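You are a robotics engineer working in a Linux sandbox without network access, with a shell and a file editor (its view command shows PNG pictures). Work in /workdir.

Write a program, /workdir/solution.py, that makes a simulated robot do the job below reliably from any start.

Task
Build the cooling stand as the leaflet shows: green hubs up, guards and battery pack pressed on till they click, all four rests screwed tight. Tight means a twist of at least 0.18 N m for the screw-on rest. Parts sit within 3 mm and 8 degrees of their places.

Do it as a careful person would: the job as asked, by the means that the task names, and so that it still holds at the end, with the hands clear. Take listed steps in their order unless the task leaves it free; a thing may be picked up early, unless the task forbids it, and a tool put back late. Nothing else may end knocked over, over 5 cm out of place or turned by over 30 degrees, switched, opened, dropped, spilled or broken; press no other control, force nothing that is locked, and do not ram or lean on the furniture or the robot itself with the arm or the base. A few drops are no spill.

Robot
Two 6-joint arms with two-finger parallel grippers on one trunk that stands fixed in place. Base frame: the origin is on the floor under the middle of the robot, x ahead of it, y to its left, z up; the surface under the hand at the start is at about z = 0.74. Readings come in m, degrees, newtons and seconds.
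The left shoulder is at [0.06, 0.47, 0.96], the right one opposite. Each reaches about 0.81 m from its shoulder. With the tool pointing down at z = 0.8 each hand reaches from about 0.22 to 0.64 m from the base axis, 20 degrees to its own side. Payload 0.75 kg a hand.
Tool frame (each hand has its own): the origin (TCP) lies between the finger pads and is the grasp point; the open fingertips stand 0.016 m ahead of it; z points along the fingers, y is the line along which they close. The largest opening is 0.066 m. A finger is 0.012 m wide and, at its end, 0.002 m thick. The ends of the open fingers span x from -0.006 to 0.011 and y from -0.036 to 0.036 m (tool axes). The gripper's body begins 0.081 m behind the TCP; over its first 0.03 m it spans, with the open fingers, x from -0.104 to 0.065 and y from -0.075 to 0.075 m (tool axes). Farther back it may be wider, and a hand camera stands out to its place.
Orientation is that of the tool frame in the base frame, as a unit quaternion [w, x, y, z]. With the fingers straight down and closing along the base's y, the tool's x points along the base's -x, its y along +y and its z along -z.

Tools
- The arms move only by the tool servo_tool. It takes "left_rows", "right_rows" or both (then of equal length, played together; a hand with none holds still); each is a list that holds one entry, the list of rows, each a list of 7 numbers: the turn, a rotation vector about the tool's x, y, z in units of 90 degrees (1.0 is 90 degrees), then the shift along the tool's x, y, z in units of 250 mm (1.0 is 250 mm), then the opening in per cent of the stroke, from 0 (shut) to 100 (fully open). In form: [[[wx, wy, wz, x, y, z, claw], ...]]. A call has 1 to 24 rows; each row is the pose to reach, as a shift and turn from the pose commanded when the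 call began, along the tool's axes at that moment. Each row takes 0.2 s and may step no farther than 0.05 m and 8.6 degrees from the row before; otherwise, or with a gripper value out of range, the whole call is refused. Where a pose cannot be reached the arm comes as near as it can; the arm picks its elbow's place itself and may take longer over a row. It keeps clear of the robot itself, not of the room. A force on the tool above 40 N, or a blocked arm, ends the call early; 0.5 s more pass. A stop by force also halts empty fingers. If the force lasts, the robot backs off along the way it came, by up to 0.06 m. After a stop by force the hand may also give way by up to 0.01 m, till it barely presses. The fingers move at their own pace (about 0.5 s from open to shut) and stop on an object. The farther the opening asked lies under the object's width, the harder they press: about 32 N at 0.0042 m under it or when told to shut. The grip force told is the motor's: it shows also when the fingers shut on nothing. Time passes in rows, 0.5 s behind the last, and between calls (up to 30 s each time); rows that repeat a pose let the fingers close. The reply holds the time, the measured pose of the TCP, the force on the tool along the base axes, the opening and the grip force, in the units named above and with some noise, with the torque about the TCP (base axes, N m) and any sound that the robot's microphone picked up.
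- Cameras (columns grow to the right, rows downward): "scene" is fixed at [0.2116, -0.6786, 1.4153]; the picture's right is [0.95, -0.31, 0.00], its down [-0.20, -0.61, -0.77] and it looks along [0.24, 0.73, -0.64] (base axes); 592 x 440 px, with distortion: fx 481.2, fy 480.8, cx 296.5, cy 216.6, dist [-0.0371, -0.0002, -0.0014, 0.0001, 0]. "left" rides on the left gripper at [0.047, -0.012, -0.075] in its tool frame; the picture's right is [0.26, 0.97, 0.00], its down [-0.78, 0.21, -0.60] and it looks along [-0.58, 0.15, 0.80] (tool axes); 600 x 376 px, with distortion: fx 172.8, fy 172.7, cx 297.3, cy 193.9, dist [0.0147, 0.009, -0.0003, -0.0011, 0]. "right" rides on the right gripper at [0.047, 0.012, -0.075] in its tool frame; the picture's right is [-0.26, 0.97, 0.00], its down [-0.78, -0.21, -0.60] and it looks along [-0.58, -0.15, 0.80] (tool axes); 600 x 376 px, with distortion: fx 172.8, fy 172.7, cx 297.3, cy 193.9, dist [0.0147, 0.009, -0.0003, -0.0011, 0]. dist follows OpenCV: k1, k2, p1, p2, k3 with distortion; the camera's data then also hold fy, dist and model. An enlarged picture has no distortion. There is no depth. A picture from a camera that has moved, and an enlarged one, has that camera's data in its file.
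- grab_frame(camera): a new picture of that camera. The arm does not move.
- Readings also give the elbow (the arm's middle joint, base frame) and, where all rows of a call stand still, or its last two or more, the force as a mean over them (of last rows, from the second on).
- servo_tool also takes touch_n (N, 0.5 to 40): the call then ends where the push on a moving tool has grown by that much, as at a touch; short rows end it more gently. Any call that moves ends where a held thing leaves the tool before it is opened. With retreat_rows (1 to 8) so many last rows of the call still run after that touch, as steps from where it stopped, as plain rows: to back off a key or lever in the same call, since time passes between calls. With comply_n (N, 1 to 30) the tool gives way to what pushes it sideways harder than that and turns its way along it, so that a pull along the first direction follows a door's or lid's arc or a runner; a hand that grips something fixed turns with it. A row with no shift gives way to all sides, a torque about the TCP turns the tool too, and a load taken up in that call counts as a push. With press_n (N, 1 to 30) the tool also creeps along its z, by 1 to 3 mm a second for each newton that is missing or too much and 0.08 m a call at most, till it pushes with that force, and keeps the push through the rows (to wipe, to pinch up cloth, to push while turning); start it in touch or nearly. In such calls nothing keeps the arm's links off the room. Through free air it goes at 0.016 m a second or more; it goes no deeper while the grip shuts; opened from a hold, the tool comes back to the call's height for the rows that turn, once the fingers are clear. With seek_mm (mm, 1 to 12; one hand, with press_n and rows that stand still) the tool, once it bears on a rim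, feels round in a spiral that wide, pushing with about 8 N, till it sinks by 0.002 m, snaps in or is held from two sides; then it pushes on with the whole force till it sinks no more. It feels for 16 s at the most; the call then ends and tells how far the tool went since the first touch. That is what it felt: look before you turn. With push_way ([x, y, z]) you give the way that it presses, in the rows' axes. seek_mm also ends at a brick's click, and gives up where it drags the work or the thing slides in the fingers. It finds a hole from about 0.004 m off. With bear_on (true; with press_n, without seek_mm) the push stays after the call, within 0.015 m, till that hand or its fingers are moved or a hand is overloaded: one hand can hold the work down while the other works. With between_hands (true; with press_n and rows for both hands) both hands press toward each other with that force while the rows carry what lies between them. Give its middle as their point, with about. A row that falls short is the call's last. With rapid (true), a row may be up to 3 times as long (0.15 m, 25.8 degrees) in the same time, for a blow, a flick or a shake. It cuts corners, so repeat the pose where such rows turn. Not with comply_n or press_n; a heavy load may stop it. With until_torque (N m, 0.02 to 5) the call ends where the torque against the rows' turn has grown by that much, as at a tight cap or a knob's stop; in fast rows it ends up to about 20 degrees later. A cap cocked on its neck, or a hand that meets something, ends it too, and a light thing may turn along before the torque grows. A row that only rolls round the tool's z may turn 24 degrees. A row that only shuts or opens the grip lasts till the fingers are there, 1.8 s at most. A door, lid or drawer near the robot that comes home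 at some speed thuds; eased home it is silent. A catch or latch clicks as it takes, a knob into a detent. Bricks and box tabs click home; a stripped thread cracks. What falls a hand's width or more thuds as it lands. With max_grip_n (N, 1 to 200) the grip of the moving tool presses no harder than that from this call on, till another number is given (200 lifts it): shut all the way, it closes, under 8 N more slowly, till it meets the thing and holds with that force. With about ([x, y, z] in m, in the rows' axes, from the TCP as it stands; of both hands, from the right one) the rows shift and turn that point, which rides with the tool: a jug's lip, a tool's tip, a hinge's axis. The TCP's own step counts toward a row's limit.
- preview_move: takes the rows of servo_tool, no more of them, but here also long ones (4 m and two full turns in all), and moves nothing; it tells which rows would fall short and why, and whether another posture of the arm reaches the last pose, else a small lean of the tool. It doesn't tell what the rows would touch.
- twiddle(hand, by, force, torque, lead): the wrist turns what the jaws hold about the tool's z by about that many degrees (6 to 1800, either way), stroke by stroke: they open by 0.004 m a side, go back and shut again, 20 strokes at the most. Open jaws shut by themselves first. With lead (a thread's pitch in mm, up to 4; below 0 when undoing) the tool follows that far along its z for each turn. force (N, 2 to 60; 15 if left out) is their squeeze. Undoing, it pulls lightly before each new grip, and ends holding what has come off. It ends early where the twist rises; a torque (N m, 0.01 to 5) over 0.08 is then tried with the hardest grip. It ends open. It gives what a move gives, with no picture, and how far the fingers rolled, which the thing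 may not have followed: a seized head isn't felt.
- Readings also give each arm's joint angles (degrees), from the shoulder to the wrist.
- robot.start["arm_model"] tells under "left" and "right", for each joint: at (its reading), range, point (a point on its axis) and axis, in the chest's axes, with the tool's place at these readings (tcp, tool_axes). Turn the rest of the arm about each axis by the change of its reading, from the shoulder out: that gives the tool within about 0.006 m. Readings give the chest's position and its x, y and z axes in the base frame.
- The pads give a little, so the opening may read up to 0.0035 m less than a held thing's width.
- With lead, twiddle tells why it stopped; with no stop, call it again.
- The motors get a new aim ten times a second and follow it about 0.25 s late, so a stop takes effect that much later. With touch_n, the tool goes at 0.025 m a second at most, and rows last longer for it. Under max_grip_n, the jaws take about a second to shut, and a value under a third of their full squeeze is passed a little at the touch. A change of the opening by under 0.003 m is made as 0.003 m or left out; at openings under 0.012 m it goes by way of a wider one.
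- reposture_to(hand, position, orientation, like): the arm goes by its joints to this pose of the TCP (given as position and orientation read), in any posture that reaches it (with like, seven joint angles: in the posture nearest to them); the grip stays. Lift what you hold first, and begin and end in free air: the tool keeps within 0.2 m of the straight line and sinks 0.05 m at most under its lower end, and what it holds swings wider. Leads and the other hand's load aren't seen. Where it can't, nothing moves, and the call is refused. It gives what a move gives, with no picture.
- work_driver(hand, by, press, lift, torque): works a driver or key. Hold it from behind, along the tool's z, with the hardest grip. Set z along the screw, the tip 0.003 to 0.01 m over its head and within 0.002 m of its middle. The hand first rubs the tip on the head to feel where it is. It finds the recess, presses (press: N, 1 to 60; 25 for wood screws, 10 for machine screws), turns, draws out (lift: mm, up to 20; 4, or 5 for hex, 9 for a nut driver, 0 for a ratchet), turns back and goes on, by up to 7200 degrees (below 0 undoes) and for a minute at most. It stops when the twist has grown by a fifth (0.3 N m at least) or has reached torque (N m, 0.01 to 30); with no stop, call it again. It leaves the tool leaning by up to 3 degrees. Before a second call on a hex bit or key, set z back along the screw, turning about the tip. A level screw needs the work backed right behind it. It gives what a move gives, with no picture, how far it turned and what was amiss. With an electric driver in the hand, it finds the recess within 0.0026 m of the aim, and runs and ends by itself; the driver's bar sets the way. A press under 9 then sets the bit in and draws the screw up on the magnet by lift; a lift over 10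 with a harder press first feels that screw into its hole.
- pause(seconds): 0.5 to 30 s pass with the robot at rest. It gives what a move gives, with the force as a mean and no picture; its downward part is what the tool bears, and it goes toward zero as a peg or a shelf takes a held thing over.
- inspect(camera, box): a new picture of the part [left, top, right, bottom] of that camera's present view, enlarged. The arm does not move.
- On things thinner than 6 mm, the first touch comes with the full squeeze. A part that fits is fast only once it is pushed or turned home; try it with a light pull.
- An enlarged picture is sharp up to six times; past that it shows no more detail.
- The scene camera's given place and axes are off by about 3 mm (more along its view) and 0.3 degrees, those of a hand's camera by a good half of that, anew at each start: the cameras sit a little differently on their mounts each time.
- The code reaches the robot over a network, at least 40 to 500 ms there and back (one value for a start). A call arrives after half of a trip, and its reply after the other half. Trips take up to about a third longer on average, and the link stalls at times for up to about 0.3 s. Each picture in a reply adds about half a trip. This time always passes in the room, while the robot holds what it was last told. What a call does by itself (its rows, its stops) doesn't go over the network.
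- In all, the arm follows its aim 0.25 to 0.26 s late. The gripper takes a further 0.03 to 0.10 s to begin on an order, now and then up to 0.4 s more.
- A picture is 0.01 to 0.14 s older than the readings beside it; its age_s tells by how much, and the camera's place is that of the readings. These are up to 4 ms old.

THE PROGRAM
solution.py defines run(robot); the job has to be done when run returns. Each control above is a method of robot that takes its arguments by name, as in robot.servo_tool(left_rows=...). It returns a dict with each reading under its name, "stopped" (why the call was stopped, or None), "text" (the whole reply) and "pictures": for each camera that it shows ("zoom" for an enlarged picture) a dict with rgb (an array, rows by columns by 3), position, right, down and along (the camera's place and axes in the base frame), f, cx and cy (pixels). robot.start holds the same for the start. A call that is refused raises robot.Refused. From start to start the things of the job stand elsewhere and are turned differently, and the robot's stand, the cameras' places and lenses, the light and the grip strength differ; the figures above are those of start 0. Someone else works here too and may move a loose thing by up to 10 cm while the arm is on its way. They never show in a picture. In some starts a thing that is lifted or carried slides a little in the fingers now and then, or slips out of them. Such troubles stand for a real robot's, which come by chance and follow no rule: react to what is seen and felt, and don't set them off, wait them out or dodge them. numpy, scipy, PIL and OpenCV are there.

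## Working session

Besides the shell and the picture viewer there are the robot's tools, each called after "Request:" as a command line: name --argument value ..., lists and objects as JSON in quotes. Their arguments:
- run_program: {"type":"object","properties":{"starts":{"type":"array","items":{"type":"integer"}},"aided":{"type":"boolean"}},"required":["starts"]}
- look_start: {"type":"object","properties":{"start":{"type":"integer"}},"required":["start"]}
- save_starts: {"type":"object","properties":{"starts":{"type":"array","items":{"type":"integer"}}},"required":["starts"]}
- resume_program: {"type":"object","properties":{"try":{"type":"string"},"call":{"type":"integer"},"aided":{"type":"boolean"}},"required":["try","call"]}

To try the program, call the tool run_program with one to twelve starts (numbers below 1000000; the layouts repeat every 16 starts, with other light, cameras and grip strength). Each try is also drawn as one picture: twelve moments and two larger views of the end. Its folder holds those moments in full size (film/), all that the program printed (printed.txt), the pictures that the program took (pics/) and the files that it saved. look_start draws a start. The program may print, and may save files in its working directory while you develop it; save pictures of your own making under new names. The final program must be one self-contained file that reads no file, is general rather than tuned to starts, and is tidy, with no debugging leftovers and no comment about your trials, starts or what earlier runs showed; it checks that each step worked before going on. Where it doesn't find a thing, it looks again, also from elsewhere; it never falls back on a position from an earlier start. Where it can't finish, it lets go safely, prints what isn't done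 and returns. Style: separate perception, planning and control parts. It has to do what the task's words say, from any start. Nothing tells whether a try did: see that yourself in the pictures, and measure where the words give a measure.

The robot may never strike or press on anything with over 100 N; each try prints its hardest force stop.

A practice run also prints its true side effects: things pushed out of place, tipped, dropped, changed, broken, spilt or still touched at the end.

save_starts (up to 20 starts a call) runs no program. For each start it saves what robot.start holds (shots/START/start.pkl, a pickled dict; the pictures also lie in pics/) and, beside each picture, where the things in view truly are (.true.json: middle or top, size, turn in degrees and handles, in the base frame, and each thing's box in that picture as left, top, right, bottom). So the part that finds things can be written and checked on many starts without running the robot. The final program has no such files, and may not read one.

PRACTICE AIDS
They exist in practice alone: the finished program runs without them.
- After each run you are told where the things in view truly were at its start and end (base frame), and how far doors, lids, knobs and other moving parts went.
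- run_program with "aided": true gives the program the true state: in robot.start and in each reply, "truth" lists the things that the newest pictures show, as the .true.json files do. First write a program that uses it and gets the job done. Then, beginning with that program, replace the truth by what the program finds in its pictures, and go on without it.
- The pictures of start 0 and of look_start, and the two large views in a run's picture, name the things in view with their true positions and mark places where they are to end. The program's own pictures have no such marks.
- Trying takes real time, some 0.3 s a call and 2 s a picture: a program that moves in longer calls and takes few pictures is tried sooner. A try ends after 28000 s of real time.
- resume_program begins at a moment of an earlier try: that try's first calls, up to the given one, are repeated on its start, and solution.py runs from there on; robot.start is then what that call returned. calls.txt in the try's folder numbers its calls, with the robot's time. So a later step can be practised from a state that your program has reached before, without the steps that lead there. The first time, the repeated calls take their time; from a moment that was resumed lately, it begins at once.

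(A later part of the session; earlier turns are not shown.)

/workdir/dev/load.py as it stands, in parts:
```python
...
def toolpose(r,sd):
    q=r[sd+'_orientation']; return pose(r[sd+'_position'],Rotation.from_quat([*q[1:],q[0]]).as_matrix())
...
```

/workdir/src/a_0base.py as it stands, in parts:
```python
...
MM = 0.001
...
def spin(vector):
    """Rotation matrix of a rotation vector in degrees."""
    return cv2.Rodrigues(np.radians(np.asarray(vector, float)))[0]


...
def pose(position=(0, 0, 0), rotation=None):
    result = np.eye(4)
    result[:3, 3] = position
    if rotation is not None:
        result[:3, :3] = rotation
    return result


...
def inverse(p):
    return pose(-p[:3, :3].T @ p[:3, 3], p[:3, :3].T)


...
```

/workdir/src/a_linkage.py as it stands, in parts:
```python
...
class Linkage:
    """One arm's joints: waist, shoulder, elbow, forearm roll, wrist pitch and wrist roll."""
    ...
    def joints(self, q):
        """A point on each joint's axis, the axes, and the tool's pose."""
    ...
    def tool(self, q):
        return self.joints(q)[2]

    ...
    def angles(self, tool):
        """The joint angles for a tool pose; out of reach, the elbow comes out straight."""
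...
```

Request:
run_program --starts '[0,1,2,3]' --aided true

```text
start 0: the program ran to its end; ended at 316 s after 180 calls; force stops 0; side effects: none; picture: runs/009_start0/film.png
truly, at the start (base frame, m): stand plate middle [0.526, 0.064, 0.784], turned -90.0 degrees; dust filter middle [0.374, 0.165, 0.756], turned -71.0 degrees; quiet case fan middle [0.381, 0.272, 0.759], turned 85.0 degrees; dust filter middle [0.367, -0.004, 0.756], turned 32.0 degrees; quiet case fan middle [0.449, 0.383, 0.759], turned -2.0 degrees; dust filter middle [0.361, -0.247, 0.756], turned 145.0 degrees; quiet case fan middle [0.569, 0.324, 0.759], turned 82.0 degrees; spacer post middle [0.398, 0.098, 0.771], turned 119.0 degrees; spacer post middle [0.378, -0.186, 0.771], turned -129.0 degrees; spacer post middle [0.624, -0.239, 0.771], turned -101.0 degrees; spacer post middle [0.423, -0.117, 0.771], turned 74.0 degrees; finger guard middle [0.372, 0.379, 0.756], turned 138.0 degrees; finger guard middle [0.497, 0.503, 0.744], turned 112.0 degrees; finger guard middle [0.64, 0.437, 0.755], turned -18.0 degrees; screw-on rest middle [0.464, -0.24, 0.76], turned 28.0 degrees; screw-on rest middle [0.561, -0.309, 0.76], turned -27.0 degrees
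truly, at the end (base frame, m): stand plate middle [0.526, 0.064, 0.784], turned -90.0 degrees; dust filter middle [0.374, 0.165, 0.756], turned -71.0 degrees; quiet case fan middle [0.381, 0.272, 0.759], turned 85.0 degrees; dust filter middle [0.367, -0.004, 0.756], turned 32.0 degrees; quiet case fan middle [0.449, 0.383, 0.759], turned -2.0 degrees; dust filter middle [0.361, -0.247, 0.756], turned 145.0 degrees; quiet case fan middle [0.569, 0.324, 0.759], turned 82.0 degrees; spacer post middle [0.398, 0.098, 0.771], turned 119.0 degrees; spacer post middle [0.378, -0.186, 0.771], turned -129.0 degrees; spacer post middle [0.624, -0.239, 0.771], turned -101.0 degrees; spacer post middle [0.423, -0.117, 0.771], turned 74.0 degrees; finger guard middle [0.372, 0.379, 0.756], turned 138.0 degrees; finger guard middle [0.497, 0.503, 0.744], turned 112.0 degrees; finger guard middle [0.64, 0.437, 0.755], turned -18.0 degrees; screw-on rest middle [0.353, -0.088, 0.76], turned 64.0 degrees; screw-on rest middle [0.674, -0.225, 0.748], turned 128.0 degrees

start 1: the program ran to its end; ended at 357 s after 180 calls; force stops 0; side effects: none; picture: runs/009_start1/film.png
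truly, at the start (base frame, m): stand plate middle [0.525, 0.05, 0.784], turned -90.0 degrees; dust filter middle [0.578, 0.314, 0.756], turned 148.0 degrees; quiet case fan middle [0.371, 0.346, 0.759], turned -10.0 degrees; dust filter middle [0.38, 0.05, 0.756], turned -90.0 degrees; quiet case fan middle [0.495, 0.279, 0.759], turned -69.0 degrees; dust filter middle [0.38, -0.045, 0.756], turned -90.0 degrees; quiet case fan middle [0.572, 0.454, 0.758], turned -180.0 degrees; spacer post middle [0.676, -0.257, 0.759], turned 96.0 degrees; spacer post middle [0.52, -0.254, 0.771], turned 101.0 degrees; spacer post middle [0.457, -0.193, 0.771], turned 124.0 degrees; spacer post middle [0.381, -0.265, 0.771], turned -28.0 degrees; finger guard middle [0.36, 0.419, 0.756], turned -84.0 degrees; finger guard middle [0.473, 0.365, 0.756], turned -12.0 degrees; finger guard middle [0.353, 0.498, 0.744], turned 21.0 degrees; screw-on rest middle [0.361, -0.124, 0.76], turned -100.0 degrees; screw-on rest middle [0.519, -0.164, 0.76], turned -40.0 degrees
truly, at the end (base frame, m): stand plate middle [0.525, 0.05, 0.784], turned -90.0 degrees; dust filter middle [0.578, 0.314, 0.756], turned 148.0 degrees; quiet case fan middle [0.371, 0.346, 0.759], turned -10.0 degrees; dust filter middle [0.38, 0.05, 0.756], turned -90.0 degrees; quiet case fan middle [0.495, 0.279, 0.759], turned -69.0 degrees; dust filter middle [0.38, -0.045, 0.756], turned -90.0 degrees; quiet case fan middle [0.572, 0.454, 0.758], turned -180.0 degrees; spacer post middle [0.676, -0.257, 0.759], turned 96.0 degrees; spacer post middle [0.52, -0.254, 0.771], turned 101.0 degrees; spacer post middle [0.457, -0.193, 0.771], turned 124.0 degrees; spacer post middle [0.381, -0.265, 0.771],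 turned -28.0 degrees; finger guard middle [0.36, 0.419, 0.756], turned -84.0 degrees; finger guard middle [0.473, 0.365, 0.756], turned -12.0 degrees; finger guard middle [0.353, 0.498, 0.744], turned 21.0 degrees; screw-on rest middle [0.361, -0.124, 0.76], turned -100.0 degrees; screw-on rest middle [0.519, -0.164, 0.76], turned -40.0 degrees

start 2: the program ran to its end; ended at 347 s after 180 calls; force stops 0; side effects: none; picture: runs/009_start2/film.png
truly, at the start (base frame, m): stand plate middle [0.525, 0.05, 0.784], turned -90.0 degrees; dust filter middle [0.374, 0.181, 0.756], turned 84.0 degrees; quiet case fan middle [0.409, 0.329, 0.759], turned 172.0 degrees; dust filter middle [0.364, 0.073, 0.756], turned -170.0 degrees; quiet case fan middle [0.528, 0.473, 0.754], turned 81.0 degrees; dust filter middle [0.403, -0.012, 0.756], turned 108.0 degrees; quiet case fan middle [0.605, 0.281, 0.759], turned 120.0 degrees; spacer post middle [0.467, -0.317, 0.771], turned -63.0 degrees; spacer post middle [0.542, -0.285, 0.771], turned 78.0 degrees; spacer post middle [0.431, -0.14, 0.771], turned -53.0 degrees; spacer post middle [0.65, -0.277, 0.759], turned 174.0 degrees; finger guard middle [0.368, 0.448, 0.756], turned 110.0 degrees; finger guard middle [0.419, 0.257, 0.756], turned 168.0 degrees; finger guard middle [0.718, 0.386, 0.744], turned 4.0 degrees; screw-on rest middle [0.6, -0.273, 0.76], turned 96.0 degrees; screw-on rest middle [0.573, -0.347, 0.76], turned -98.0 degrees
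truly, at the end (base frame, m): stand plate middle [0.525, 0.05, 0.784], turned -90.0 degrees; dust filter middle [0.374, 0.181, 0.756], turned 84.0 degrees; quiet case fan middle [0.409, 0.329, 0.759], turned 172.0 degrees; dust filter middle [0.364, 0.073, 0.756], turned -170.0 degrees; quiet case fan middle [0.528, 0.473, 0.754], turned 81.0 degrees; dust filter middle [0.403, -0.012, 0.756], turned 108.0 degrees; quiet case fan middle [0.605, 0.281, 0.759], turned 120.0 degrees; spacer post middle [0.467, -0.317, 0.771], turned -63.0 degrees; spacer post middle [0.542, -0.285, 0.771], turned 78.0 degrees; spacer post middle [0.431, -0.14, 0.771], turned -53.0 degrees; spacer post middle [0.65, -0.277, 0.759], turned 174.0 degrees; finger guard middle [0.368, 0.448, 0.756], turned 110.0 degrees; finger guard middle [0.419, 0.257, 0.756], turned 168.0 degrees; finger guard middle [0.718, 0.386, 0.744], turned 4.0 degrees; screw-on rest middle [0.6, -0.273, 0.76], turned 96.0 degrees; screw-on rest middle [0.573, -0.347, 0.76], turned -98.0 degrees

start 3: the program ran to its end; ended at 354 s after 180 calls; force stops 0; side effects: none; picture: runs/009_start3/film.png
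truly, at the start (base frame, m): stand plate middle [0.475, 0.05, 0.784], turned -90.0 degrees; dust filter middle [0.352, 0.159, 0.756], turned -5.0 degrees; quiet case fan middle [0.308, 0.29, 0.759], turned -177.0 degrees; dust filter middle [0.35, 0.059, 0.756], turned -115.0 degrees; quiet case fan middle [0.45, 0.353, 0.759], turned 65.0 degrees; dust filter middle [0.464, -0.22, 0.756], turned -29.0 degrees; quiet case fan middle [0.49, 0.473, 0.755], turned -52.0 degrees; spacer post middle [0.363, -0.012, 0.771], turned -79.0 degrees; spacer post middle [0.289, -0.219, 0.771], turned 175.0 degrees; spacer post middle [0.528, -0.28, 0.771], turned -34.0 degrees; spacer post middle [0.478, -0.29, 0.771], turned 171.0 degrees; finger guard middle [0.366, 0.361, 0.756], turned 16.0 degrees; finger guard middle [0.699, 0.366, 0.744], turned 142.0 degrees; finger guard middle [0.537, 0.382, 0.756], turned -123.0 degrees; screw-on rest middle [0.374, -0.321, 0.76], turned 33.0 degrees; screw-on rest middle [0.431, -0.321, 0.76], turned -140.0 degrees
truly, at the end (base frame, m): stand plate middle [0.475, 0.05, 0.784], turned -90.0 degrees; dust filter middle [0.352, 0.159, 0.756], turned -5.0 degrees; quiet case fan middle [0.308, 0.29, 0.759], turned -177.0 degrees; dust filter middle [0.35, 0.059, 0.756], turned -115.0 degrees; quiet case fan middle [0.45, 0.353, 0.759], turned 65.0 degrees; dust filter middle [0.464, -0.22, 0.756], turned -29.0 degrees; quiet case fan middle [0.49, 0.473, 0.755], turned -52.0 degrees; spacer post middle [0.363, -0.012, 0.771], turned -79.0 degrees; spacer post middle [0.289, -0.219, 0.771], turned 175.0 degrees; spacer post middle [0.528, -0.28, 0.771], turned -34.0 degrees; spacer post middle [0.478, -0.29, 0.771], turned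 171.0 degrees; finger guard middle [0.366, 0.361, 0.756], turned 16.0 degrees; finger guard middle [0.699, 0.366, 0.744], turned 142.0 degrees; finger guard middle [0.537, 0.382, 0.756], turned -123.0 degrees; screw-on rest middle [0.374, -0.321, 0.76], turned 33.0 degrees; screw-on rest middle [0.431, -0.321, 0.76], turned -140.0 degrees
```

```bash
cd /workdir/dev; cat > e2.py <<'EOF'
from load import *
for s in range(4):
  L=pickle.load(open(f'../runs/009_start{s}/log.pkl','rb'))
  for sd in('left','right'):
    M=[e for e in L if e['kind']=='move' and e['side']==sd]
    E=np.array([e['aim']-e['q'] for e in M]); T=np.array([e['tau'] for e in M])
    out=[]
    for j in range(6):
        A=np.c_[np.radians(E[:,j]),np.ones(len(E))]; c=np.linalg.lstsq(A,T[:,j],rcond=None)[0]; out.append((c[0],c[1],np.degrees(np.std(T[:,j]-A@c)/c[0])))
    out=np.array(out)
    S=[e for e in M if e['tag']=='small']; Es=np.array([e['aim']-e['q'] for e in S]); W=np.array([np.sign(e['goal']-e['q0']) for e in S])
    up=np.array([np.median(Es[W[:,j]>0,j]) for j in range(6)]); dn=np.array([np.median(Es[W[:,j]<0,j]) for j in range(6)])
    print(s,sd,'kp',-out[:,0].round(),'res',out[:,2],'half',(up-dn)/2,'centre',(up+dn)/2,'sd',(Es-np.where(W>0,up,dn)).std(0))
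L=pickle.load(open(f'../runs/009_start1/log.pkl','rb'))
for e in [e for e in L if e['kind']=='move' and e['side']=='left'][22:46]:
    print('%-6s'%e['tag'],e['n'],'moved',e['q']-e['q0'],'lead',e['aim']-e['q'],'tau',e['tau'])
EOF
python3 e2.py
```

```text
0 left kp [-20.   1.  29.   5. -59.  -0.] res [  1.57 -52.84  -3.31  -1.2    1.54  11.91] half [0.13 0.88 0.66 0.23 0.45 0.21] centre [-0.02 -0.79  0.68  0.16 -0.47 -0.17] sd [0.1  0.81 1.23 0.28 0.67 0.25]
0 right kp [ 39.   8.  67.   3. -75.  -2.] res [-0.81 -7.4  -1.49 -2.95  1.32  1.28] half [0.09 0.73 0.4  0.25 0.28 0.21] centre [ 0.08 -0.31 -0.16 -0.55 -0.03  0.19] sd [0.11 0.41 0.7  0.33 0.38 0.33]
1 left kp [ -0.  -0.  34.   8. -64.  -1.] res [ 94.73 463.71  -2.88  -0.86   1.54   1.63] half [0.16 0.96 0.81 0.25 0.49 0.14] centre [ 0.04 -0.89  0.77  0.1  -0.32 -0.1 ] sd [0.12 0.93 1.13 0.26 0.64 0.2 ]
1 right kp [ 51.   9.  40.  -0. -42.  -1.] res [-0.56 -7.06 -2.78 15.24  2.4   1.82] half [0.15 0.95 0.79 0.22 0.39 0.32] centre [-0.04 -0.62  0.22 -0.42 -0.1   0.18] sd [0.12 0.67 0.87 0.35 0.59 0.23]
2 left kp [ 25.  10.  31.   3. -27.  -0.] res [-1.4  -7.36 -3.64 -2.84  3.92  4.84] half [0.13 0.7  0.61 0.27 0.3  0.16] centre [-0.05 -0.48  0.47  0.07 -0.36 -0.14] sd [0.08 0.67 0.77 0.39 0.49 0.27]
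2 right kp [ 28.   2.  49.  -2. -44.  -1.] res [ -1.2  -45.57  -2.46   4.53   2.56   1.51] half [0.19 0.83 0.53 0.21 0.37 0.29] centre [ 0.13 -0.54 -0.04 -0.48 -0.19  0.19] sd [0.11 0.54 0.94 0.41 0.45 0.33]
3 left kp [-14.   9.  23.  -1. -25.  -0.] res [ 2.39 -7.34 -4.13  9.22  3.61 18.96] half [0.09 0.75 0.92 0.21 0.42 0.13] centre [-0.   -0.58  0.57  0.38 -0.4  -0.42] sd [0.1  0.58 1.   0.34 0.64 0.26]
3 right kp [ 49.  15.  43.   3. -48.  -1.] res [-0.67 -4.32 -2.46 -2.47  1.97  1.45] half [0.22 0.76 0.5  0.27 0.23 0.23] centre [ 0.06 -0.46 -0.15 -0.59 -0.08  0.13] sd [0.08 0.46 0.62 0.35 0.39 0.35]
big    13 moved [ -3.72  43.5  -77.55  -0.36  33.84  -3.71] lead [-0.17 -1.1   2.07  0.02 -1.2  -0.28] tau [0.12 1.96 3.05 0.11 3.02 0.01]
wait   0 moved [-0.05 -0.01  0.04  0.   -0.03  0.07] lead [-0.12 -1.09  2.03  0.02 -1.17 -0.35] tau [0.14 0.59 1.99 0.15 2.46 0.02]
wait   0 moved [-0.01 -0.01 -0.   -0.    0.01 -0.01] lead [-0.11 -1.08  2.04  0.02 -1.18 -0.33] tau [ 0.49  0.72  1.7   0.27  1.96 -0.02]
fix    3 moved [ 0.03  0.34 -0.23  0.37  0.16 -0.39] lead [ 0.16 -3.29  3.31  0.16 -1.95  0.06] tau [ 0.24 -1.72 -3.51 -0.01 -3.88  0.02]
wait   0 moved [-0.02 -0.17  0.26  0.07 -0.18 -0.01] lead [ 0.17 -3.12  3.05  0.09 -1.77  0.07] tau [-0.38 -1.42 -3.29 -0.22 -3.78  0.04]
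small  6 moved [-1.11 -0.19 -2.33 -0.58  0.79  1.  ] lead [-0.08 -4.01  4.71 -0.31 -2.77  0.25] tau [ 0.76 -0.57 -2.51  0.34 -3.41 -0.  ]
wait   0 moved [-0.01  0.02 -0.1   0.    0.08 -0.01] lead [-0.07 -4.03  4.81 -0.31 -2.85  0.26] tau [ 0.2  -0.12 -2.2   0.17 -3.29  0.06]
small  5 moved [ 0.61  1.11  1.36  1.68 -0.49 -1.16] lead [ 0.27 -3.22  3.11  0.15 -1.8  -0.44] tau [ 0.13 -1.38 -3.27 -0.08 -3.86  0.05]
wait   0 moved [ 0.01  0.05 -0.15 -0.    0.1  -0.1 ] lead [ 0.26 -3.27  3.26  0.15 -1.9  -0.34] tau [-0.17 -0.7  -2.65 -0.13 -3.46 -0.  ]
small  5 moved [ 0.14 -0.6   3.52 -2.28 -0.22  1.43] lead [ 0.31 -2.64  1.86 -0.25 -0.95  0.11] tau [ 0.08 -1.34 -3.58  0.09 -4.08 -0.06]
wait   0 moved [ 0.01 -0.04  0.03  0.    0.    0.01] lead [ 0.3  -2.6   1.83 -0.25 -0.95  0.1 ] tau [ 0.09 -1.28 -3.58  0.09 -4.11 -0.02]
small  5 moved [-0.6  -0.02 -2.28  1.53  0.76 -1.62] lead [-0.21 -3.72  4.02  0.11 -2.22  0.  ] tau [ 0.03 -1.02 -3.34 -0.01 -4.16  0.  ]
wait   0 moved [ 0.05  0.05 -0.25 -0.09  0.13  0.15] lead [-0.26 -3.77  4.27  0.2  -2.36 -0.15] tau [ 0.08 -0.87 -2.92 -0.02 -3.65 -0.01]
small  5 moved [ 0.39  0.23  3.05 -1.39 -0.   -0.88] lead [ 0.17 -2.58  1.75 -0.04 -0.85 -0.2 ] tau [-0.07 -1.35 -3.79  0.03 -4.33 -0.01]
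wait   0 moved [-0.01  0.13 -0.25  0.01  0.28 -0.12] lead [ 0.18 -2.71  2.   -0.05 -1.13 -0.08] tau [-0.3  -1.36 -3.5  -0.02 -3.92  0.03]
small  7 moved [-2.13  1.27  0.1   2.43 -3.05  0.65] lead [-0.14 -3.05  2.87  0.14 -2.02  0.07] tau [ 0.12  1.8   0.61 -0.05 -0.47 -0.01]
wait   0 moved [ 0.01 -0.23  0.36 -0.02 -0.28  0.01] lead [-0.15 -2.82  2.52  0.16 -1.74  0.07] tau [-0.04  2.19  0.88 -0.1  -0.38 -0.02]
up     12 moved [  2.79   0.43 -13.31  -1.73   8.6    1.07] lead [ 0.03 -2.65  3.11  0.03 -1.41 -0.01] tau [-0.47  0.93  0.3  -0.19 -0.31  0.02]
wait   0 moved [ 0.01 -0.05  0.06 -0.   -0.01  0.01] lead [ 0.02 -2.6   3.05  0.03 -1.4  -0.01] tau [-0.35  0.83  0.39 -0.16 -0.05  0.01]
down   6 moved [-0.13 -2.85 13.66  0.22 -9.37 -0.07] lead [-0.16 -2.82  2.26  0.31 -1.38 -0.29] tau [ 0.43 -1.2  -3.7   0.06 -4.26  0.03]
wait   0 moved [-0.01 -0.05  0.06 -0.   -0.01 -0.01] lead [-0.15 -2.78  2.2   0.31 -1.37 -0.28] tau [ 0.45 -0.92 -3.42  0.07 -4.05  0.05]
wait   0 moved [-0.05 -0.01 -0.26  0.14  0.09  0.07] lead [-0.1  -2.76  2.46  0.18 -1.46 -0.35] tau [-0.15 -0.66 -2.64 -0.11 -3.19  0.05]
big    15 moved [-12.46  -1.92   7.25  23.81 -23.81 -17.37] lead [-0.15 -3.09  2.81  0.42 -1.81 -0.8 ] tau [-1.31  0.19 -2.5  -0.22 -3.2  -0.03]
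wait   0 moved [ 0.   -0.05  0.04  0.01 -0.17  0.09] lead [-0.15 -3.04  2.77  0.41 -1.64 -0.88] tau [-1.79 -0.62 -3.28 -0.17 -3.67 -0.05]
```

```bash
cd /workdir/dev; cat > e3.py <<'EOF'
from load import *
from scipy.optimize import least_squares
def grav(k,q):
    P,A,T=k.joints(q); sh,el,w=P[0],P[2],P[3]; h=w+T[:3,2]*.1
    ms=[((sh+el)/2*1,.8),((el+w)/2,.75),(h,.9)]
    def tq(j,ms): return sum(m*np.cross(p-P[j],[0,0,-9.8])@A[j] for p,m in ms)
    return np.array([0,tq(1,ms),tq(2,ms[1:]),tq(3,ms[2:]),tq(4,ms[2:]),0])
def tauw(k,q,F):
    P,A,T=k.joints(q); return np.c_[np.cross(A,P[3]-P),A]@F
if __name__=='__main__':
 for s in range(4):
  L=pickle.load(open(f'../runs/009_start{s}/log.pkl','rb'))
  for sd in('left','right'):
    k=Linkage(L[0]['r'],sd); T0=toolpose(L[0]['r'],sd)
    M=[e for e in L if e['kind']=='move' and e['side']==sd]
    C=[k.tool(e['aim']) for e in M]; Q=np.array([e['q'] for e in M]); T=np.array([tauw(k,e['q'],e['F']) for e in M]); G=np.array([grav(k,q) for q in Q])
    def res(x,raw=0):
        D=T0@pose(x[:3]*MM,spin(x[3:6]))@inverse(T0)
        E=np.array([k.angles(D@c) for c in C])-Q
        r=E+T*x[6:12]-G*np.array([0,x[12],x[13],x[14],x[14],0])
        return (r,E) if raw else np.r_[r.ravel(),x[:6]*.01]
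    x=least_squares(res,np.r_[np.zeros(6),np.ones(6)*.5,0,0,0],loss='soft_l1',f_scale=.2).x
    r,E=res(x,1)
    S=np.array([e['tag']=='small' for e in M]); W=np.array([np.sign(e['goal']-e['q0']) for e in M]); Ec=E-G*np.array([0,x[12],x[13],x[14],x[14],0])
    half=(Ec*W)[S].mean(0)
    print(s,sd,'D',x[:6],'kp',(57.3/x[6:12]).round(),'g',x[12:],'rms',r.std(0),'half',half,'sd',(Ec-W*half)[S].std(0))
    if s==1 and sd=='left':
        for e,a,t in list(zip(M,Ec,T))[22:52]: print('%-6s'%e['tag'],'moved',e['q']-e['q0'],'lead',a,'tau',t)
EOF
python3 e3.py
```

```text
0 left D [-1.67 -1.2  -4.26  0.52 -0.62  0.04] kp [407. 139. 212.  32.  79. 798.] g [-0.1  -0.12 -0.19] rms [0.16 0.41 0.78 0.13 0.46 0.25] half [0.15 0.68 0.04 0.17 0.12 0.17] sd [0.09 0.42 0.49 0.12 0.31 0.17]
0 right D [-0.11 -0.37 -9.19 -0.99 -0.52  0.17] kp [2725.  126.  209.   26.   60.  -98.] g [-0.1  -0.08 -0.56] rms [0.13 0.29 0.64 0.17 0.36 0.23] half [0.07 0.82 0.22 0.15 0.22 0.07] sd [0.1  0.32 0.6  0.15 0.33 0.19]
1 left D [-0.11 -0.63 -4.69  0.46 -0.54  0.02] kp [222. 139. 263.  26.  56. -79.] g [-0.12 -0.08 -0.38] rms [0.17 0.29 0.68 0.12 0.4  0.2 ] half [0.17 0.73 0.14 0.22 0.17 0.09] sd [0.1  0.42 0.52 0.09 0.37 0.15]
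big    moved [ -3.72  43.5  -77.55  -0.36  33.84  -3.71] lead [-0.22  1.07 -1.27 -0.02  0.66 -0.33] tau [ 0.13 -1.28 -0.19  0.06 -0.23  0.01]
wait   moved [-0.05 -0.01  0.04  0.   -0.03  0.07] lead [-0.17  1.08 -1.3  -0.02  0.68 -0.39] tau [ 0.16 -2.07 -0.68  0.1  -0.2   0.02]
wait   moved [-0.01 -0.01 -0.   -0.    0.01 -0.01] lead [-0.16  1.09 -1.3  -0.02  0.67 -0.38] tau [ 0.51 -1.4  -0.42  0.11 -0.16 -0.02]
fix    moved [ 0.03  0.34 -0.23  0.37  0.16 -0.39] lead [ 0.11 -1.25  0.26  0.11 -0.24  0.02] tau [ 0.25  2.45  0.66 -0.1   0.29  0.02]
wait   moved [-0.02 -0.17  0.26  0.07 -0.18 -0.01] lead [ 0.12 -1.08  0.01  0.04 -0.06  0.03] tau [-0.37  2.58  0.71 -0.11  0.22  0.04]
small  moved [-1.11 -0.19 -2.33 -0.58  0.79  1.  ] lead [-0.13 -1.86  1.45 -0.34 -0.95  0.19] tau [ 0.73  3.11  1.17  0.09  0.27 -0.  ]
wait   moved [-0.01  0.02 -0.1   0.    0.08 -0.01] lead [-0.12 -1.89  1.55 -0.34 -1.03  0.2 ] tau [0.17 3.44 1.36 0.09 0.27 0.06]
small  moved [ 0.61  1.11  1.36  1.68 -0.49 -1.16] lead [ 0.22 -1.04 -0.22  0.11  0.05 -0.44] tau [ 0.22  2.77  0.88 -0.16  0.29  0.05]
wait   moved [ 0.01  0.05 -0.15 -0.    0.1  -0.1 ] lead [ 0.21 -1.09 -0.08  0.11 -0.05 -0.34] tau [-0.09  2.99  1.04 -0.08  0.24 -0.  ]
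small  moved [ 0.14 -0.6   3.52 -2.28 -0.22  1.43] lead [ 0.25 -0.75 -0.91 -0.3   0.6   0.04] tau [-0.    2.99  0.75  0.1   0.25 -0.06]
wait   moved [ 0.01 -0.04  0.03  0.    0.    0.01] lead [ 0.25 -0.71 -0.95 -0.3   0.6   0.03] tau [ 0.02  3.11  0.81  0.08  0.27 -0.02]
small  moved [-0.6  -0.02 -2.28  1.53  0.76 -1.62] lead [-0.26 -1.8   1.2   0.08 -0.64 -0.02] tau [ 0.07  3.33  1.02 -0.02  0.2   0.  ]
wait   moved [ 0.05  0.05 -0.25 -0.09  0.13  0.15] lead [-0.31 -1.85  1.46  0.17 -0.78 -0.17] tau [ 0.11  3.04  0.99 -0.05  0.26 -0.01]
small  moved [ 0.39  0.23  3.05 -1.39 -0.   -0.88] lead [ 0.12 -0.74 -0.94 -0.08  0.65 -0.27] tau [-0.15  3.21  0.77  0.07  0.23 -0.01]
wait   moved [-0.01  0.13 -0.25  0.01  0.28 -0.12] lead [ 0.13 -0.87 -0.69 -0.1   0.37 -0.15] tau [-0.38  2.81  0.68  0.09  0.26  0.03]
small  moved [-2.13  1.27  0.1   2.43 -3.05  0.65] lead [-0.19 -1.29  0.35  0.12 -0.59  0.08] tau [ 0.13  2.16  0.97 -0.08 -0.11 -0.01]
wait   moved [ 0.01 -0.23  0.36 -0.02 -0.28  0.01] lead [-0.2  -1.06 -0.    0.14 -0.31  0.08] tau [-0.04  2.45  1.13 -0.06 -0.13 -0.02]
up     moved [  2.79   0.43 -13.31  -1.73   8.6    1.07] lead [-0.02  0.68 -2.53 -0.02  1.6  -0.07] tau [-0.47  1.09  0.47 -0.05 -0.14  0.02]
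wait   moved [ 0.01 -0.05  0.06 -0.   -0.01  0.01] lead [-0.03  0.73 -2.59 -0.02  1.61 -0.07] tau [-0.35  0.74  0.3  -0.05 -0.14  0.01]
down   moved [-0.13 -2.85 13.66  0.22 -9.37 -0.07] lead [-0.21 -1.08 -0.22  0.27  0.04 -0.32] tau [ 0.43  3.3   0.8  -0.09  0.24  0.03]
wait   moved [-0.01 -0.05  0.06 -0.   -0.01 -0.01] lead [-0.2  -1.03 -0.28  0.27  0.05 -0.31] tau [ 0.45  3.4   0.9  -0.1   0.26  0.05]
wait   moved [-0.05 -0.01 -0.26  0.14  0.09  0.07] lead [-0.15 -1.02 -0.01  0.13 -0.04 -0.38] tau [-0.14  2.71  0.73 -0.08  0.18  0.05]
big    moved [-12.46  -1.92   7.25  23.81 -23.81 -17.37] lead [-0.19 -1.73  1.18  0.24 -0.79 -0.37] tau [ 0.12  3.33  0.64 -0.12  0.25 -0.03]
wait   moved [ 0.   -0.05  0.04  0.01 -0.17  0.09] lead [-0.19 -1.68  1.14  0.24 -0.61 -0.46] tau [-0.16  2.99  0.33 -0.07  0.28 -0.05]
wait   moved [-0.05 -0.13  0.19  0.16 -0.09 -0.23] lead [-0.14 -1.55  0.95  0.07 -0.52 -0.23] tau [-0.3   2.98  0.46 -0.08  0.23 -0.04]
fix    moved [ 0.15 -0.52  0.98 -0.32 -0.7   0.09] lead [ 0.01 -1.03 -0.03  0.14  0.18 -0.33] tau [-0.32  2.15  1.02 -0.01 -0.24  0.  ]
wait   moved [-0.03 -0.   -0.53  0.08  0.46 -0.08] lead [ 0.03 -1.03  0.5   0.06 -0.28 -0.25] tau [ 0.48  2.09  1.24  0.01 -0.25 -0.02]
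small  moved [ 0.15 -0.18 -0.44 -0.79 -0.34 -0.82] lead [ 0.16 -0.35 -0.11 -0.3  -0.23 -0.01] tau [-0.06  0.46  0.55  0.11  0.18  0.07]
wait   moved [ 0.01  0.09 -0.23 -0.02  0.13  0.07] lead [ 0.15 -0.44  0.13 -0.27 -0.35 -0.08] tau [0.34 0.41 0.54 0.07 0.14 0.03]
small  moved [-1.08 -0.82  0.29  1.5   0.35 -0.26] lead [-0.13 -1.11 -0.12  0.2   0.25  0.22] tau [ 0.51  2.96  0.16 -0.11 -0.08 -0.  ]
1 right D [-0.97  1.51 -8.08 -0.93 -0.7   0.07] kp [378. 136. 133.  30.  68. -66.] g [-0.09 -0.11 -0.38] rms [0.17 0.48 0.94 0.18 0.55 0.25] half [0.15 0.68 0.33 0.16 0.19 0.16] sd [0.12 0.36 0.59 0.14 0.39 0.16]
2 left D [-1.01 -0.85 -6.13  0.58 -0.8   0.03] kp [463. 147. 175.  26. 136. -86.] g [-0.11 -0.08 -0.23] rms [0.14 0.35 0.64 0.2  0.42 0.23] half [0.12 0.59 0.13 0.25 0.15 0.11] sd [0.08 0.38 0.38 0.12 0.29 0.2 ]
2 right D [-1.28  0.94 -9.94 -1.04 -0.68  0.19] kp [272. 130. 162.  39.  64. -65.] g [-0.1  -0.13 -0.5 ] rms [0.15 0.49 1.08 0.14 0.57 0.2 ] half [0.16 0.69 0.1  0.15 0.22 0.14] sd [0.09 0.24 0.45 0.11 0.29 0.17]
3 left D [-0.38 -0.24 -6.26  0.84 -0.53  0.02] kp [336. 136. 145.  32. 108.  94.] g [-0.09 -0.1  -0.21] rms [0.14 0.45 0.72 0.17 0.47 0.17] half [0.1  0.68 0.24 0.18 0.11 0.14] sd [0.09 0.32 0.46 0.13 0.36 0.12]
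3 right D [  0.61  -0.65 -10.11  -1.17  -0.57   0.19] kp [205. 124. 186.  34.  68. -36.] g [-0.14 -0.04 -0.63] rms [0.18 0.33 0.68 0.15 0.45 0.2 ] half [0.2  0.82 0.35 0.11 0.21 0.12] sd [0.08 0.33 0.47 0.14 0.35 0.13]
```

```bash
cd /workdir/dev; cat > e4.py <<'EOF'
from e3 import *
L=pickle.load(open(f'../runs/009_start1/log.pkl','rb'))
sd='left';k=Linkage(L[0]['r'],sd); prev=None; n=0
for e in L:
    if e['kind']=='call': r=e['r']
    if e['kind']=='move' and e['side']==sd:
        qr=np.delete(r[sd+'_joint angles'],2)*[-1,1,1,-1,1,-1]
        if prev is not None and (e['tag']!='wait') : print('%-5s'%e['tag'],'el %.0f'%qr[2],'want',(e['goal']-e['q0']).round(1),'moved',qr-prev,'lead',(e['aim']-qr).round(1),'tau',tauw(k,e['q'],e['F']).round(1), 'ik-j',(e['q']-qr)[1:3].round(1))
        prev=qr
print(r['text'])
EOF
python3 e4.py | sed 's/  */ /g'
```

```text
fix el 101 want [-0. -1. 0.4 0.3 -0.5 -0.4] moved [ 0. -0.7 0.3 0.2 -0.4 -0.3] lead [-0.2 -1.2 0.6 0.4 -0.4 -0.3] tau [ 0.1 2.2 -0.7 -0. 0.3 0. ] ik-j [-0.2 0.1]
small el 102 want [-1.1 0.4 0.6 1.1 -0.7 -0.8] moved [-1.1 1.1 0.8 1. -0.7 -0.8] lead [-0.2 0.1 0.4 0.3 -0.3 -0.2] tau [ 0.3 -0.8 -0.3 -0.1 0. -0. ] ik-j [-0.1 0.2]
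small el 101 want [ 0.6 -2.3 -0.4 -0.4 1. 1.3] moved [ 0.6 -2.1 -0.9 -0.6 1.5 1.5] lead [ 0.2 -1.2 0.1 -0.1 -0.2 -0. ] tau [-0.3 2.3 1.1 0.1 -0.3 0. ] ik-j [-0.1 0.1]
small el 102 want [ 1.1 0.2 1.3 -1.8 -1.8 0.1] moved [ 0.9 1. 1.1 -1.8 -1.6 0.1] lead [ 0.2 -0.1 0.8 -0.1 -0.6 -0. ] tau [-0.1 -1.1 -0.9 0.1 0.3 0. ] ik-j [-0. -0.]
small el 102 want [ 0.3 -0.6 -0.1 0.3 -0.3 0.4] moved [ 0.2 -0.4 -0.6 0.2 0. 0.1] lead [ 0.2 -1.2 -0. 0.4 -0.5 0.3] tau [-0.1 2.4 1. -0.1 0.2 -0. ] ik-j [-0.1 -0. ]
small el 104 want [-1.3 -1.8 2.3 3.1 1.8 -3.6] moved [-1.2 -1.6 2.5 3. 1.7 -3.5] lead [-0.2 -1.3 0.3 0.2 0.4 -0.3] tau [ 0.2 2. -0.9 -0.1 -0.2 -0. ] ik-j [-0.1 -0. ]
small el 103 want [ 1.5 4.6 -0.7 0.4 -0.1 5.1] moved [ 1.7 5.4 -1.2 0.4 -0.1 5.3] lead [ 0. 0.1 0.1 0.3 -0.3 -0.1] tau [-0.2 -1.2 0.4 -0.1 0.1 -0.1] ik-j [-0.1 0. ]
up el 99 want [-1. -4.9 -3.5 -2.5 2.4 -2.8] moved [-1. -4.6 -4. -2.5 2.9 -2.7] lead [-0.2 -1.3 -0. -0.2 -0.1 -0.3] tau [ 0.1 2.1 1.2 0. -0.3 0. ] ik-j [-0.1 0.1]
down el 102 want [ 0. 2.2 3.2 0.1 -5.8 -0. ] moved [ 0. 3. 2.8 0.2 -5.1 0. ] lead [-0. -0. 1.1 0.2 -0.9 -0.1] tau [ 0.3 -1.1 -0.8 -0.1 0.3 -0. ] ik-j [-0.1 0.1]
big el 25 want [ -3.7 41.5 -75. -0.1 32.3 -3.8] moved [ -3.7 43.3 -77.2 -0.4 33.6 -3.7] lead [-0.2 -1. 1.8 0. -1.1 -0.4] tau [ 0.1 -1.3 -0.2 0.1 -0.2 0. ] ik-j [ 0.1 -0.3]
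fix el 24 want [ 0. -2. 2.6 0.3 -1.5 -0.2] moved [ 0. 0.3 -0.2 0.4 0.1 -0.3] lead [ 0.2 -3.3 3.1 0.2 -1.8 -0.1] tau [ 0.2 2.4 0.7 -0.1 0.3 0. ] ik-j [ 0. -0.2]
small el 22 want [-1. -3.3 1.9 -0.6 -1.7 1.1] moved [-1.1 0. -2.7 -0.6 1. 0.9] lead [-0.1 -4.3 5.1 -0.2 -3. 0.2] tau [ 0.7 3.1 1.2 0.1 0.3 -0. ] ik-j [-0.3 0.4]
small el 24 want [ 0.7 -1.2 4. 1.6 -2. -1.4] moved [ 0.6 0.9 1.8 1.7 -0.8 -1.2] lead [ 0.3 -3.2 2.9 0.2 -1.6 -0.4] tau [ 0.2 2.8 0.9 -0.2 0.3 0.1] ik-j [-0. -0.2]
small el 26 want [ 0.3 -2.3 4.9 -2.3 -0.9 1.4] moved [ 0.2 -0.2 2.9 -2.3 0.2 1.4] lead [ 0.2 -2.9 2.2 -0.2 -1.1 0. ] tau [-0. 3. 0.7 0.1 0.2 -0.1] ik-j [-0.3 0.3]
small el 24 want [-0.7 -2.8 1.2 1.4 -1.2 -1.4] moved [-0.6 0. -2.3 1.5 0.9 -1.5] lead [-0.3 -3.9 4.4 0.2 -2.4 -0.2] tau [ 0.1 3.3 1. -0. 0.2 0. ] ik-j [-0.2 0.3]
small el 27 want [ 0.4 -1.4 4.3 -1.2 -0.5 -0.9] moved [ 0.4 0.2 3.1 -1.4 0. -0.9] lead [ 0.2 -2.6 1.7 -0. -0.8 -0.2] tau [-0.2 3.2 0.8 0.1 0.2 -0. ] ik-j [-0. -0.1]
small el 27 want [-2.1 -0.9 2.4 2.3 -4.8 0.5] moved [-2.1 1.5 -0.4 2.4 -2.8 0.6] lead [-0.2 -3.1 2.9 0.2 -1.9 -0. ] tau [ 0.1 2.2 1. -0.1 -0.1 -0. ] ik-j [-0.1 -0. ]
up el 13 want [ 2.7 -1.3 -9.7 -1.4 6.9 0.9] moved [ 2.7 0.8 -14.1 -1.6 9. 1.1] lead [ 0.1 -3.3 4.2 -0. -2. -0.1] tau [-0.5 1.1 0.5 -0. -0.1 0. ] ik-j [-0.7 1.1]
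down el 28 want [ -0.1 -4.7 15.4 0.3 -10.5 -0.2] moved [-0.1 -3.2 14.6 0.2 -9.9 -0.1] lead [-0.1 -3.1 2.5 0.2 -1.5 -0.4] tau [ 0.4 3.3 0.8 -0.1 0.2 0. ] ik-j [-0.2 0.3]
big el 35 want [-12.5 -4.1 9.5 24. -25.3 -18. ] moved [-12.5 -1.9 7.2 23.9 -23.8 -17.3] lead [-0.1 -3.1 2.7 0.4 -1.7 -0.9] tau [ 0.1 3.3 0.6 -0.1 0.3 -0. ] ik-j [-0. -0.1]
fix el 36 want [ 0. -2. 2.1 0. -1.2 -0.5] moved [ 0.1 -0.5 0.9 -0.1 -0.6 -0.1] lead [ 0.1 -2.5 1.7 0.3 -0.9 -0.8] tau [-0.3 2.2 1. -0. -0.2 0. ] ik-j [-0.1 0.1]
small el 35 want [ 0.2 -1. 0.6 -0.7 -1.3 -1.1] moved [ 0.1 0. -0.7 -0.8 -0.1 -0.7] lead [ 0.2 -2.1 2. -0.1 -1.5 -0.6] tau [-0.1 0.5 0.5 0.1 0.2 0.1] ik-j [-0.3 0.4]
small el 35 want [-1. -2.4 1.3 1.6 -0.2 -0.3] moved [-1.1 -0.9 0.4 1.5 0.4 -0.2] lead [-0.1 -2.7 1.8 0.5 -1. -0.3] tau [ 0.5 3. 0.2 -0.1 -0.1 -0. ] ik-j [-0.1 0.2]
small el 35 want [ 0.4 -1.1 1.2 -1.8 -2.2 -0.4] moved [ 0.4 0. 0. -1.9 -1.3 -0.3] lead [ 0.1 -2.1 1.9 -0.1 -1.3 -0.5] tau [-0.8 0.6 0.1 0.1 0.1 0. ] ik-j [-0.2 0.2]
small el 37 want [ 1.4 0.3 2.1 2. -0.2 1.2] moved [1.5 2. 1.7 1.8 0.1 1.8] lead [ 0. -1.1 1.3 0.5 -0.8 -0.6] tau [ 0.2 -0.8 0.5 -0.1 -0.3 -0.1] ik-j [-0.1 0.1]
small el 35 want [ 1.4 -0.7 -0.5 2.5 1.4 -2.2] moved [ 1.5 0.1 -1.9 2.1 2.2 -1.8] lead [ 0.1 -1.9 1.2 0.6 -0.6 -0.7] tau [ 0.3 1.9 0.2 -0.1 0.1 0. ] ik-j [-0.1 -0.1]
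small el 37 want [-1.5 -1.3 3.9 -5.1 -1.1 3.7] moved [-1.6 -0.1 2.8 -5.2 -0.2 4.1] lead [-0.1 -2.1 1.4 -0.2 -0.9 -0.3] tau [ 0.4 2.3 -0. 0.1 0.3 0. ] ik-j [-0.3 0.3]
up el 31 want [-0.9 -2.6 -3.9 2.1 1.3 -1.7] moved [-0.9 -0.6 -6.6 2. 3.1 -1.1] lead [-0.1 -3.1 2.4 0.4 -1.5 -0.9] tau [ 0.1 3.2 0.6 -0.1 0.2 -0. ] ik-j [-0.1 0.2]
down el 37 want [ 0.1 -1.5 7.5 0.9 -6.4 -2.9] moved [ 0. -0.2 6.6 0.9 -5.6 -2.5] lead [ 0.2 -2.4 1.7 0.3 -1.3 -0.7] tau [-0. 2.6 0.4 -0.1 0.2 -0. ] ik-j [-0.2 0.2]
big el 118 want [ 18.6 -17.5 26.8 -7.7 -3.8 6.6] moved [ 54. -50.6 80.9 -25. -12.6 20.2] lead [ 0.4 -1. 0.2 0.4 -0. -0.2] tau [-0. 1.6 -0.6 0.1 0.3 0. ] ik-j [-0.1 0.1]
fix el 118 want [ 0.2 0.1 -0.5 0.6 0.3 -0.2] moved [ 0.1 0.8 -0.5 -0.1 0.5 0.2] lead [ 0.2 0.1 -0.4 1.2 0.1 -0.7] tau [-0.1 -0.7 0.7 -0.1 -0.3 -0.1] ik-j [-0.2 0.1]
small el 119 want [-0.5 -0. 1.2 1.3 0.9 0.5] moved [-0.8 0. 1.3 0.7 1. 0.7] lead [ 0.1 -0.2 0.4 0.9 0.2 -0.1] tau [ 0.4 -0.7 -0.9 -0.1 -0.1 -0. ] ik-j [-0.1 0.1]
small el 118 want [ 1.3 -1.4 -1.1 0.9 -0.1 -1.7] moved [ 1. -1.3 -1.6 0.4 0. -1.8] lead [ 0.5 -1.1 -0. 0.7 -0.4 -0.1] tau [ 0.1 1.6 0.5 -0.1 0.2 -0. ] ik-j [-0.2 0.1]
small el 119 want [ 0.8 0.9 0.7 -1.5 -0.7 -0.4] moved [ 0.4 1.4 0.9 -2.1 -0.5 -0.3] lead [ 0.6 0.3 0.4 0.4 -0.5 -0.4] tau [-0.4 -0.8 -0.8 0.1 0.3 0.1] ik-j [-0.1 0.1]
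small el 118 want [-1.3 0.1 -1. 2.4 -0.1 1.6] moved [-1.2 0.9 -1.2 1.7 -0.3 2. ] lead [-0.2 -0.1 -0.3 1. -0.1 -0.3] tau [-0. -0.7 0.6 -0.1 -0. -0.1] ik-j [-0.1 0.1]
small el 116 want [ 2.1 -4.4 -1.5 -2.6 -2.8 0.9] moved [ 2. -4.1 -1.9 -3.3 -2.5 1.2] lead [ 0.1 -1.3 -0.1 0.5 -0.5 -0.3] tau [-0.1 1.7 1.1 0.1 0. 0. ] ik-j [-0.1 -0. ]
small el 116 want [-2.1 -0.6 0.6 5.8 3.8 -4.4] moved [-2.1 -0.5 0.8 5.2 4. -4.3] lead [-0.2 -1.1 0.4 0.9 0.2 -0.4] tau [ 0.4 1.6 -0.9 -0.1 -0.3 -0.1] ik-j [-0.1 0. ]
up el 116 want [ 0.7 0.7 -0. -1.8 1.7 1.7] moved [ 0.5 1.5 0. -2.5 2.2 2. ] lead [ 0.4 0. -0. 0.4 -0.1 -0. ] tau [-0. -0.9 0. 0.1 -0. 0. ] ik-j [-0.1 0.1]
down el 119 want [ 0.2 2.5 2.3 0.8 -6. -0.2] moved [ 0.3 3.3 2.4 0. -5.7 0.3] lead [ 0.1 -0. 0.6 1. -0.7 -0.6] tau [ 0.2 -1. -0.2 -0.1 0.2 -0.1] ik-j [-0.2 0.2]
big el 128 want [ 2. -28.3 8.7 0.6 18.2 41.7] moved [ 2.1 -28.9 9.1 0.2 18.3 42. ] lead [-0. -0.4 0.1 0.6 0.3 -0.2] tau [-0. 1.3 -0.3 -0. -0.3 0. ] ik-j [-0.1 0.1]
clock: 356.8
left_position: [0.2948, 0.4986, 0.971]
left_orientation: [0.0, 0.001, 1.0, -0.002]
left_wrist_force: [0.4, 0.6, 0.1]
left_torque: [-0.02, -0.05, -0.06]
left_opening: 0.066
left_grip_force: 0.0
left_joint angles: [-7.2, -20.4, 0.0, 128.2, 0.2, 72.4, -7.4]
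left_elbow: [0.0111, 0.4638, 1.2621]
right_position: [0.2978, -0.4985, 0.9698]
right_orientation: [0.002, -0.003, 1.0, 0.006]
right_wrist_force: [7.1, -1.4, 0.1]
right_torque: [0.04, -0.26, -0.01]
right_opening: 0.066
right_grip_force: 0.1
right_joint angles: [-7.5, -19.9, 0.0, 127.9, 0.8, 71.9, -8.1]
right_elbow: [0.014, -0.4638, 1.262]
right joints allow a turn about the tool's z of: [180.0, -160.0]
chest position: [0.0, 0.0001, 0.9599]
chest axes: [[1.0, 0.0, 0.0], [0.0, 1.0, 0.0], [0.0, 0.0, 1.0]]
```

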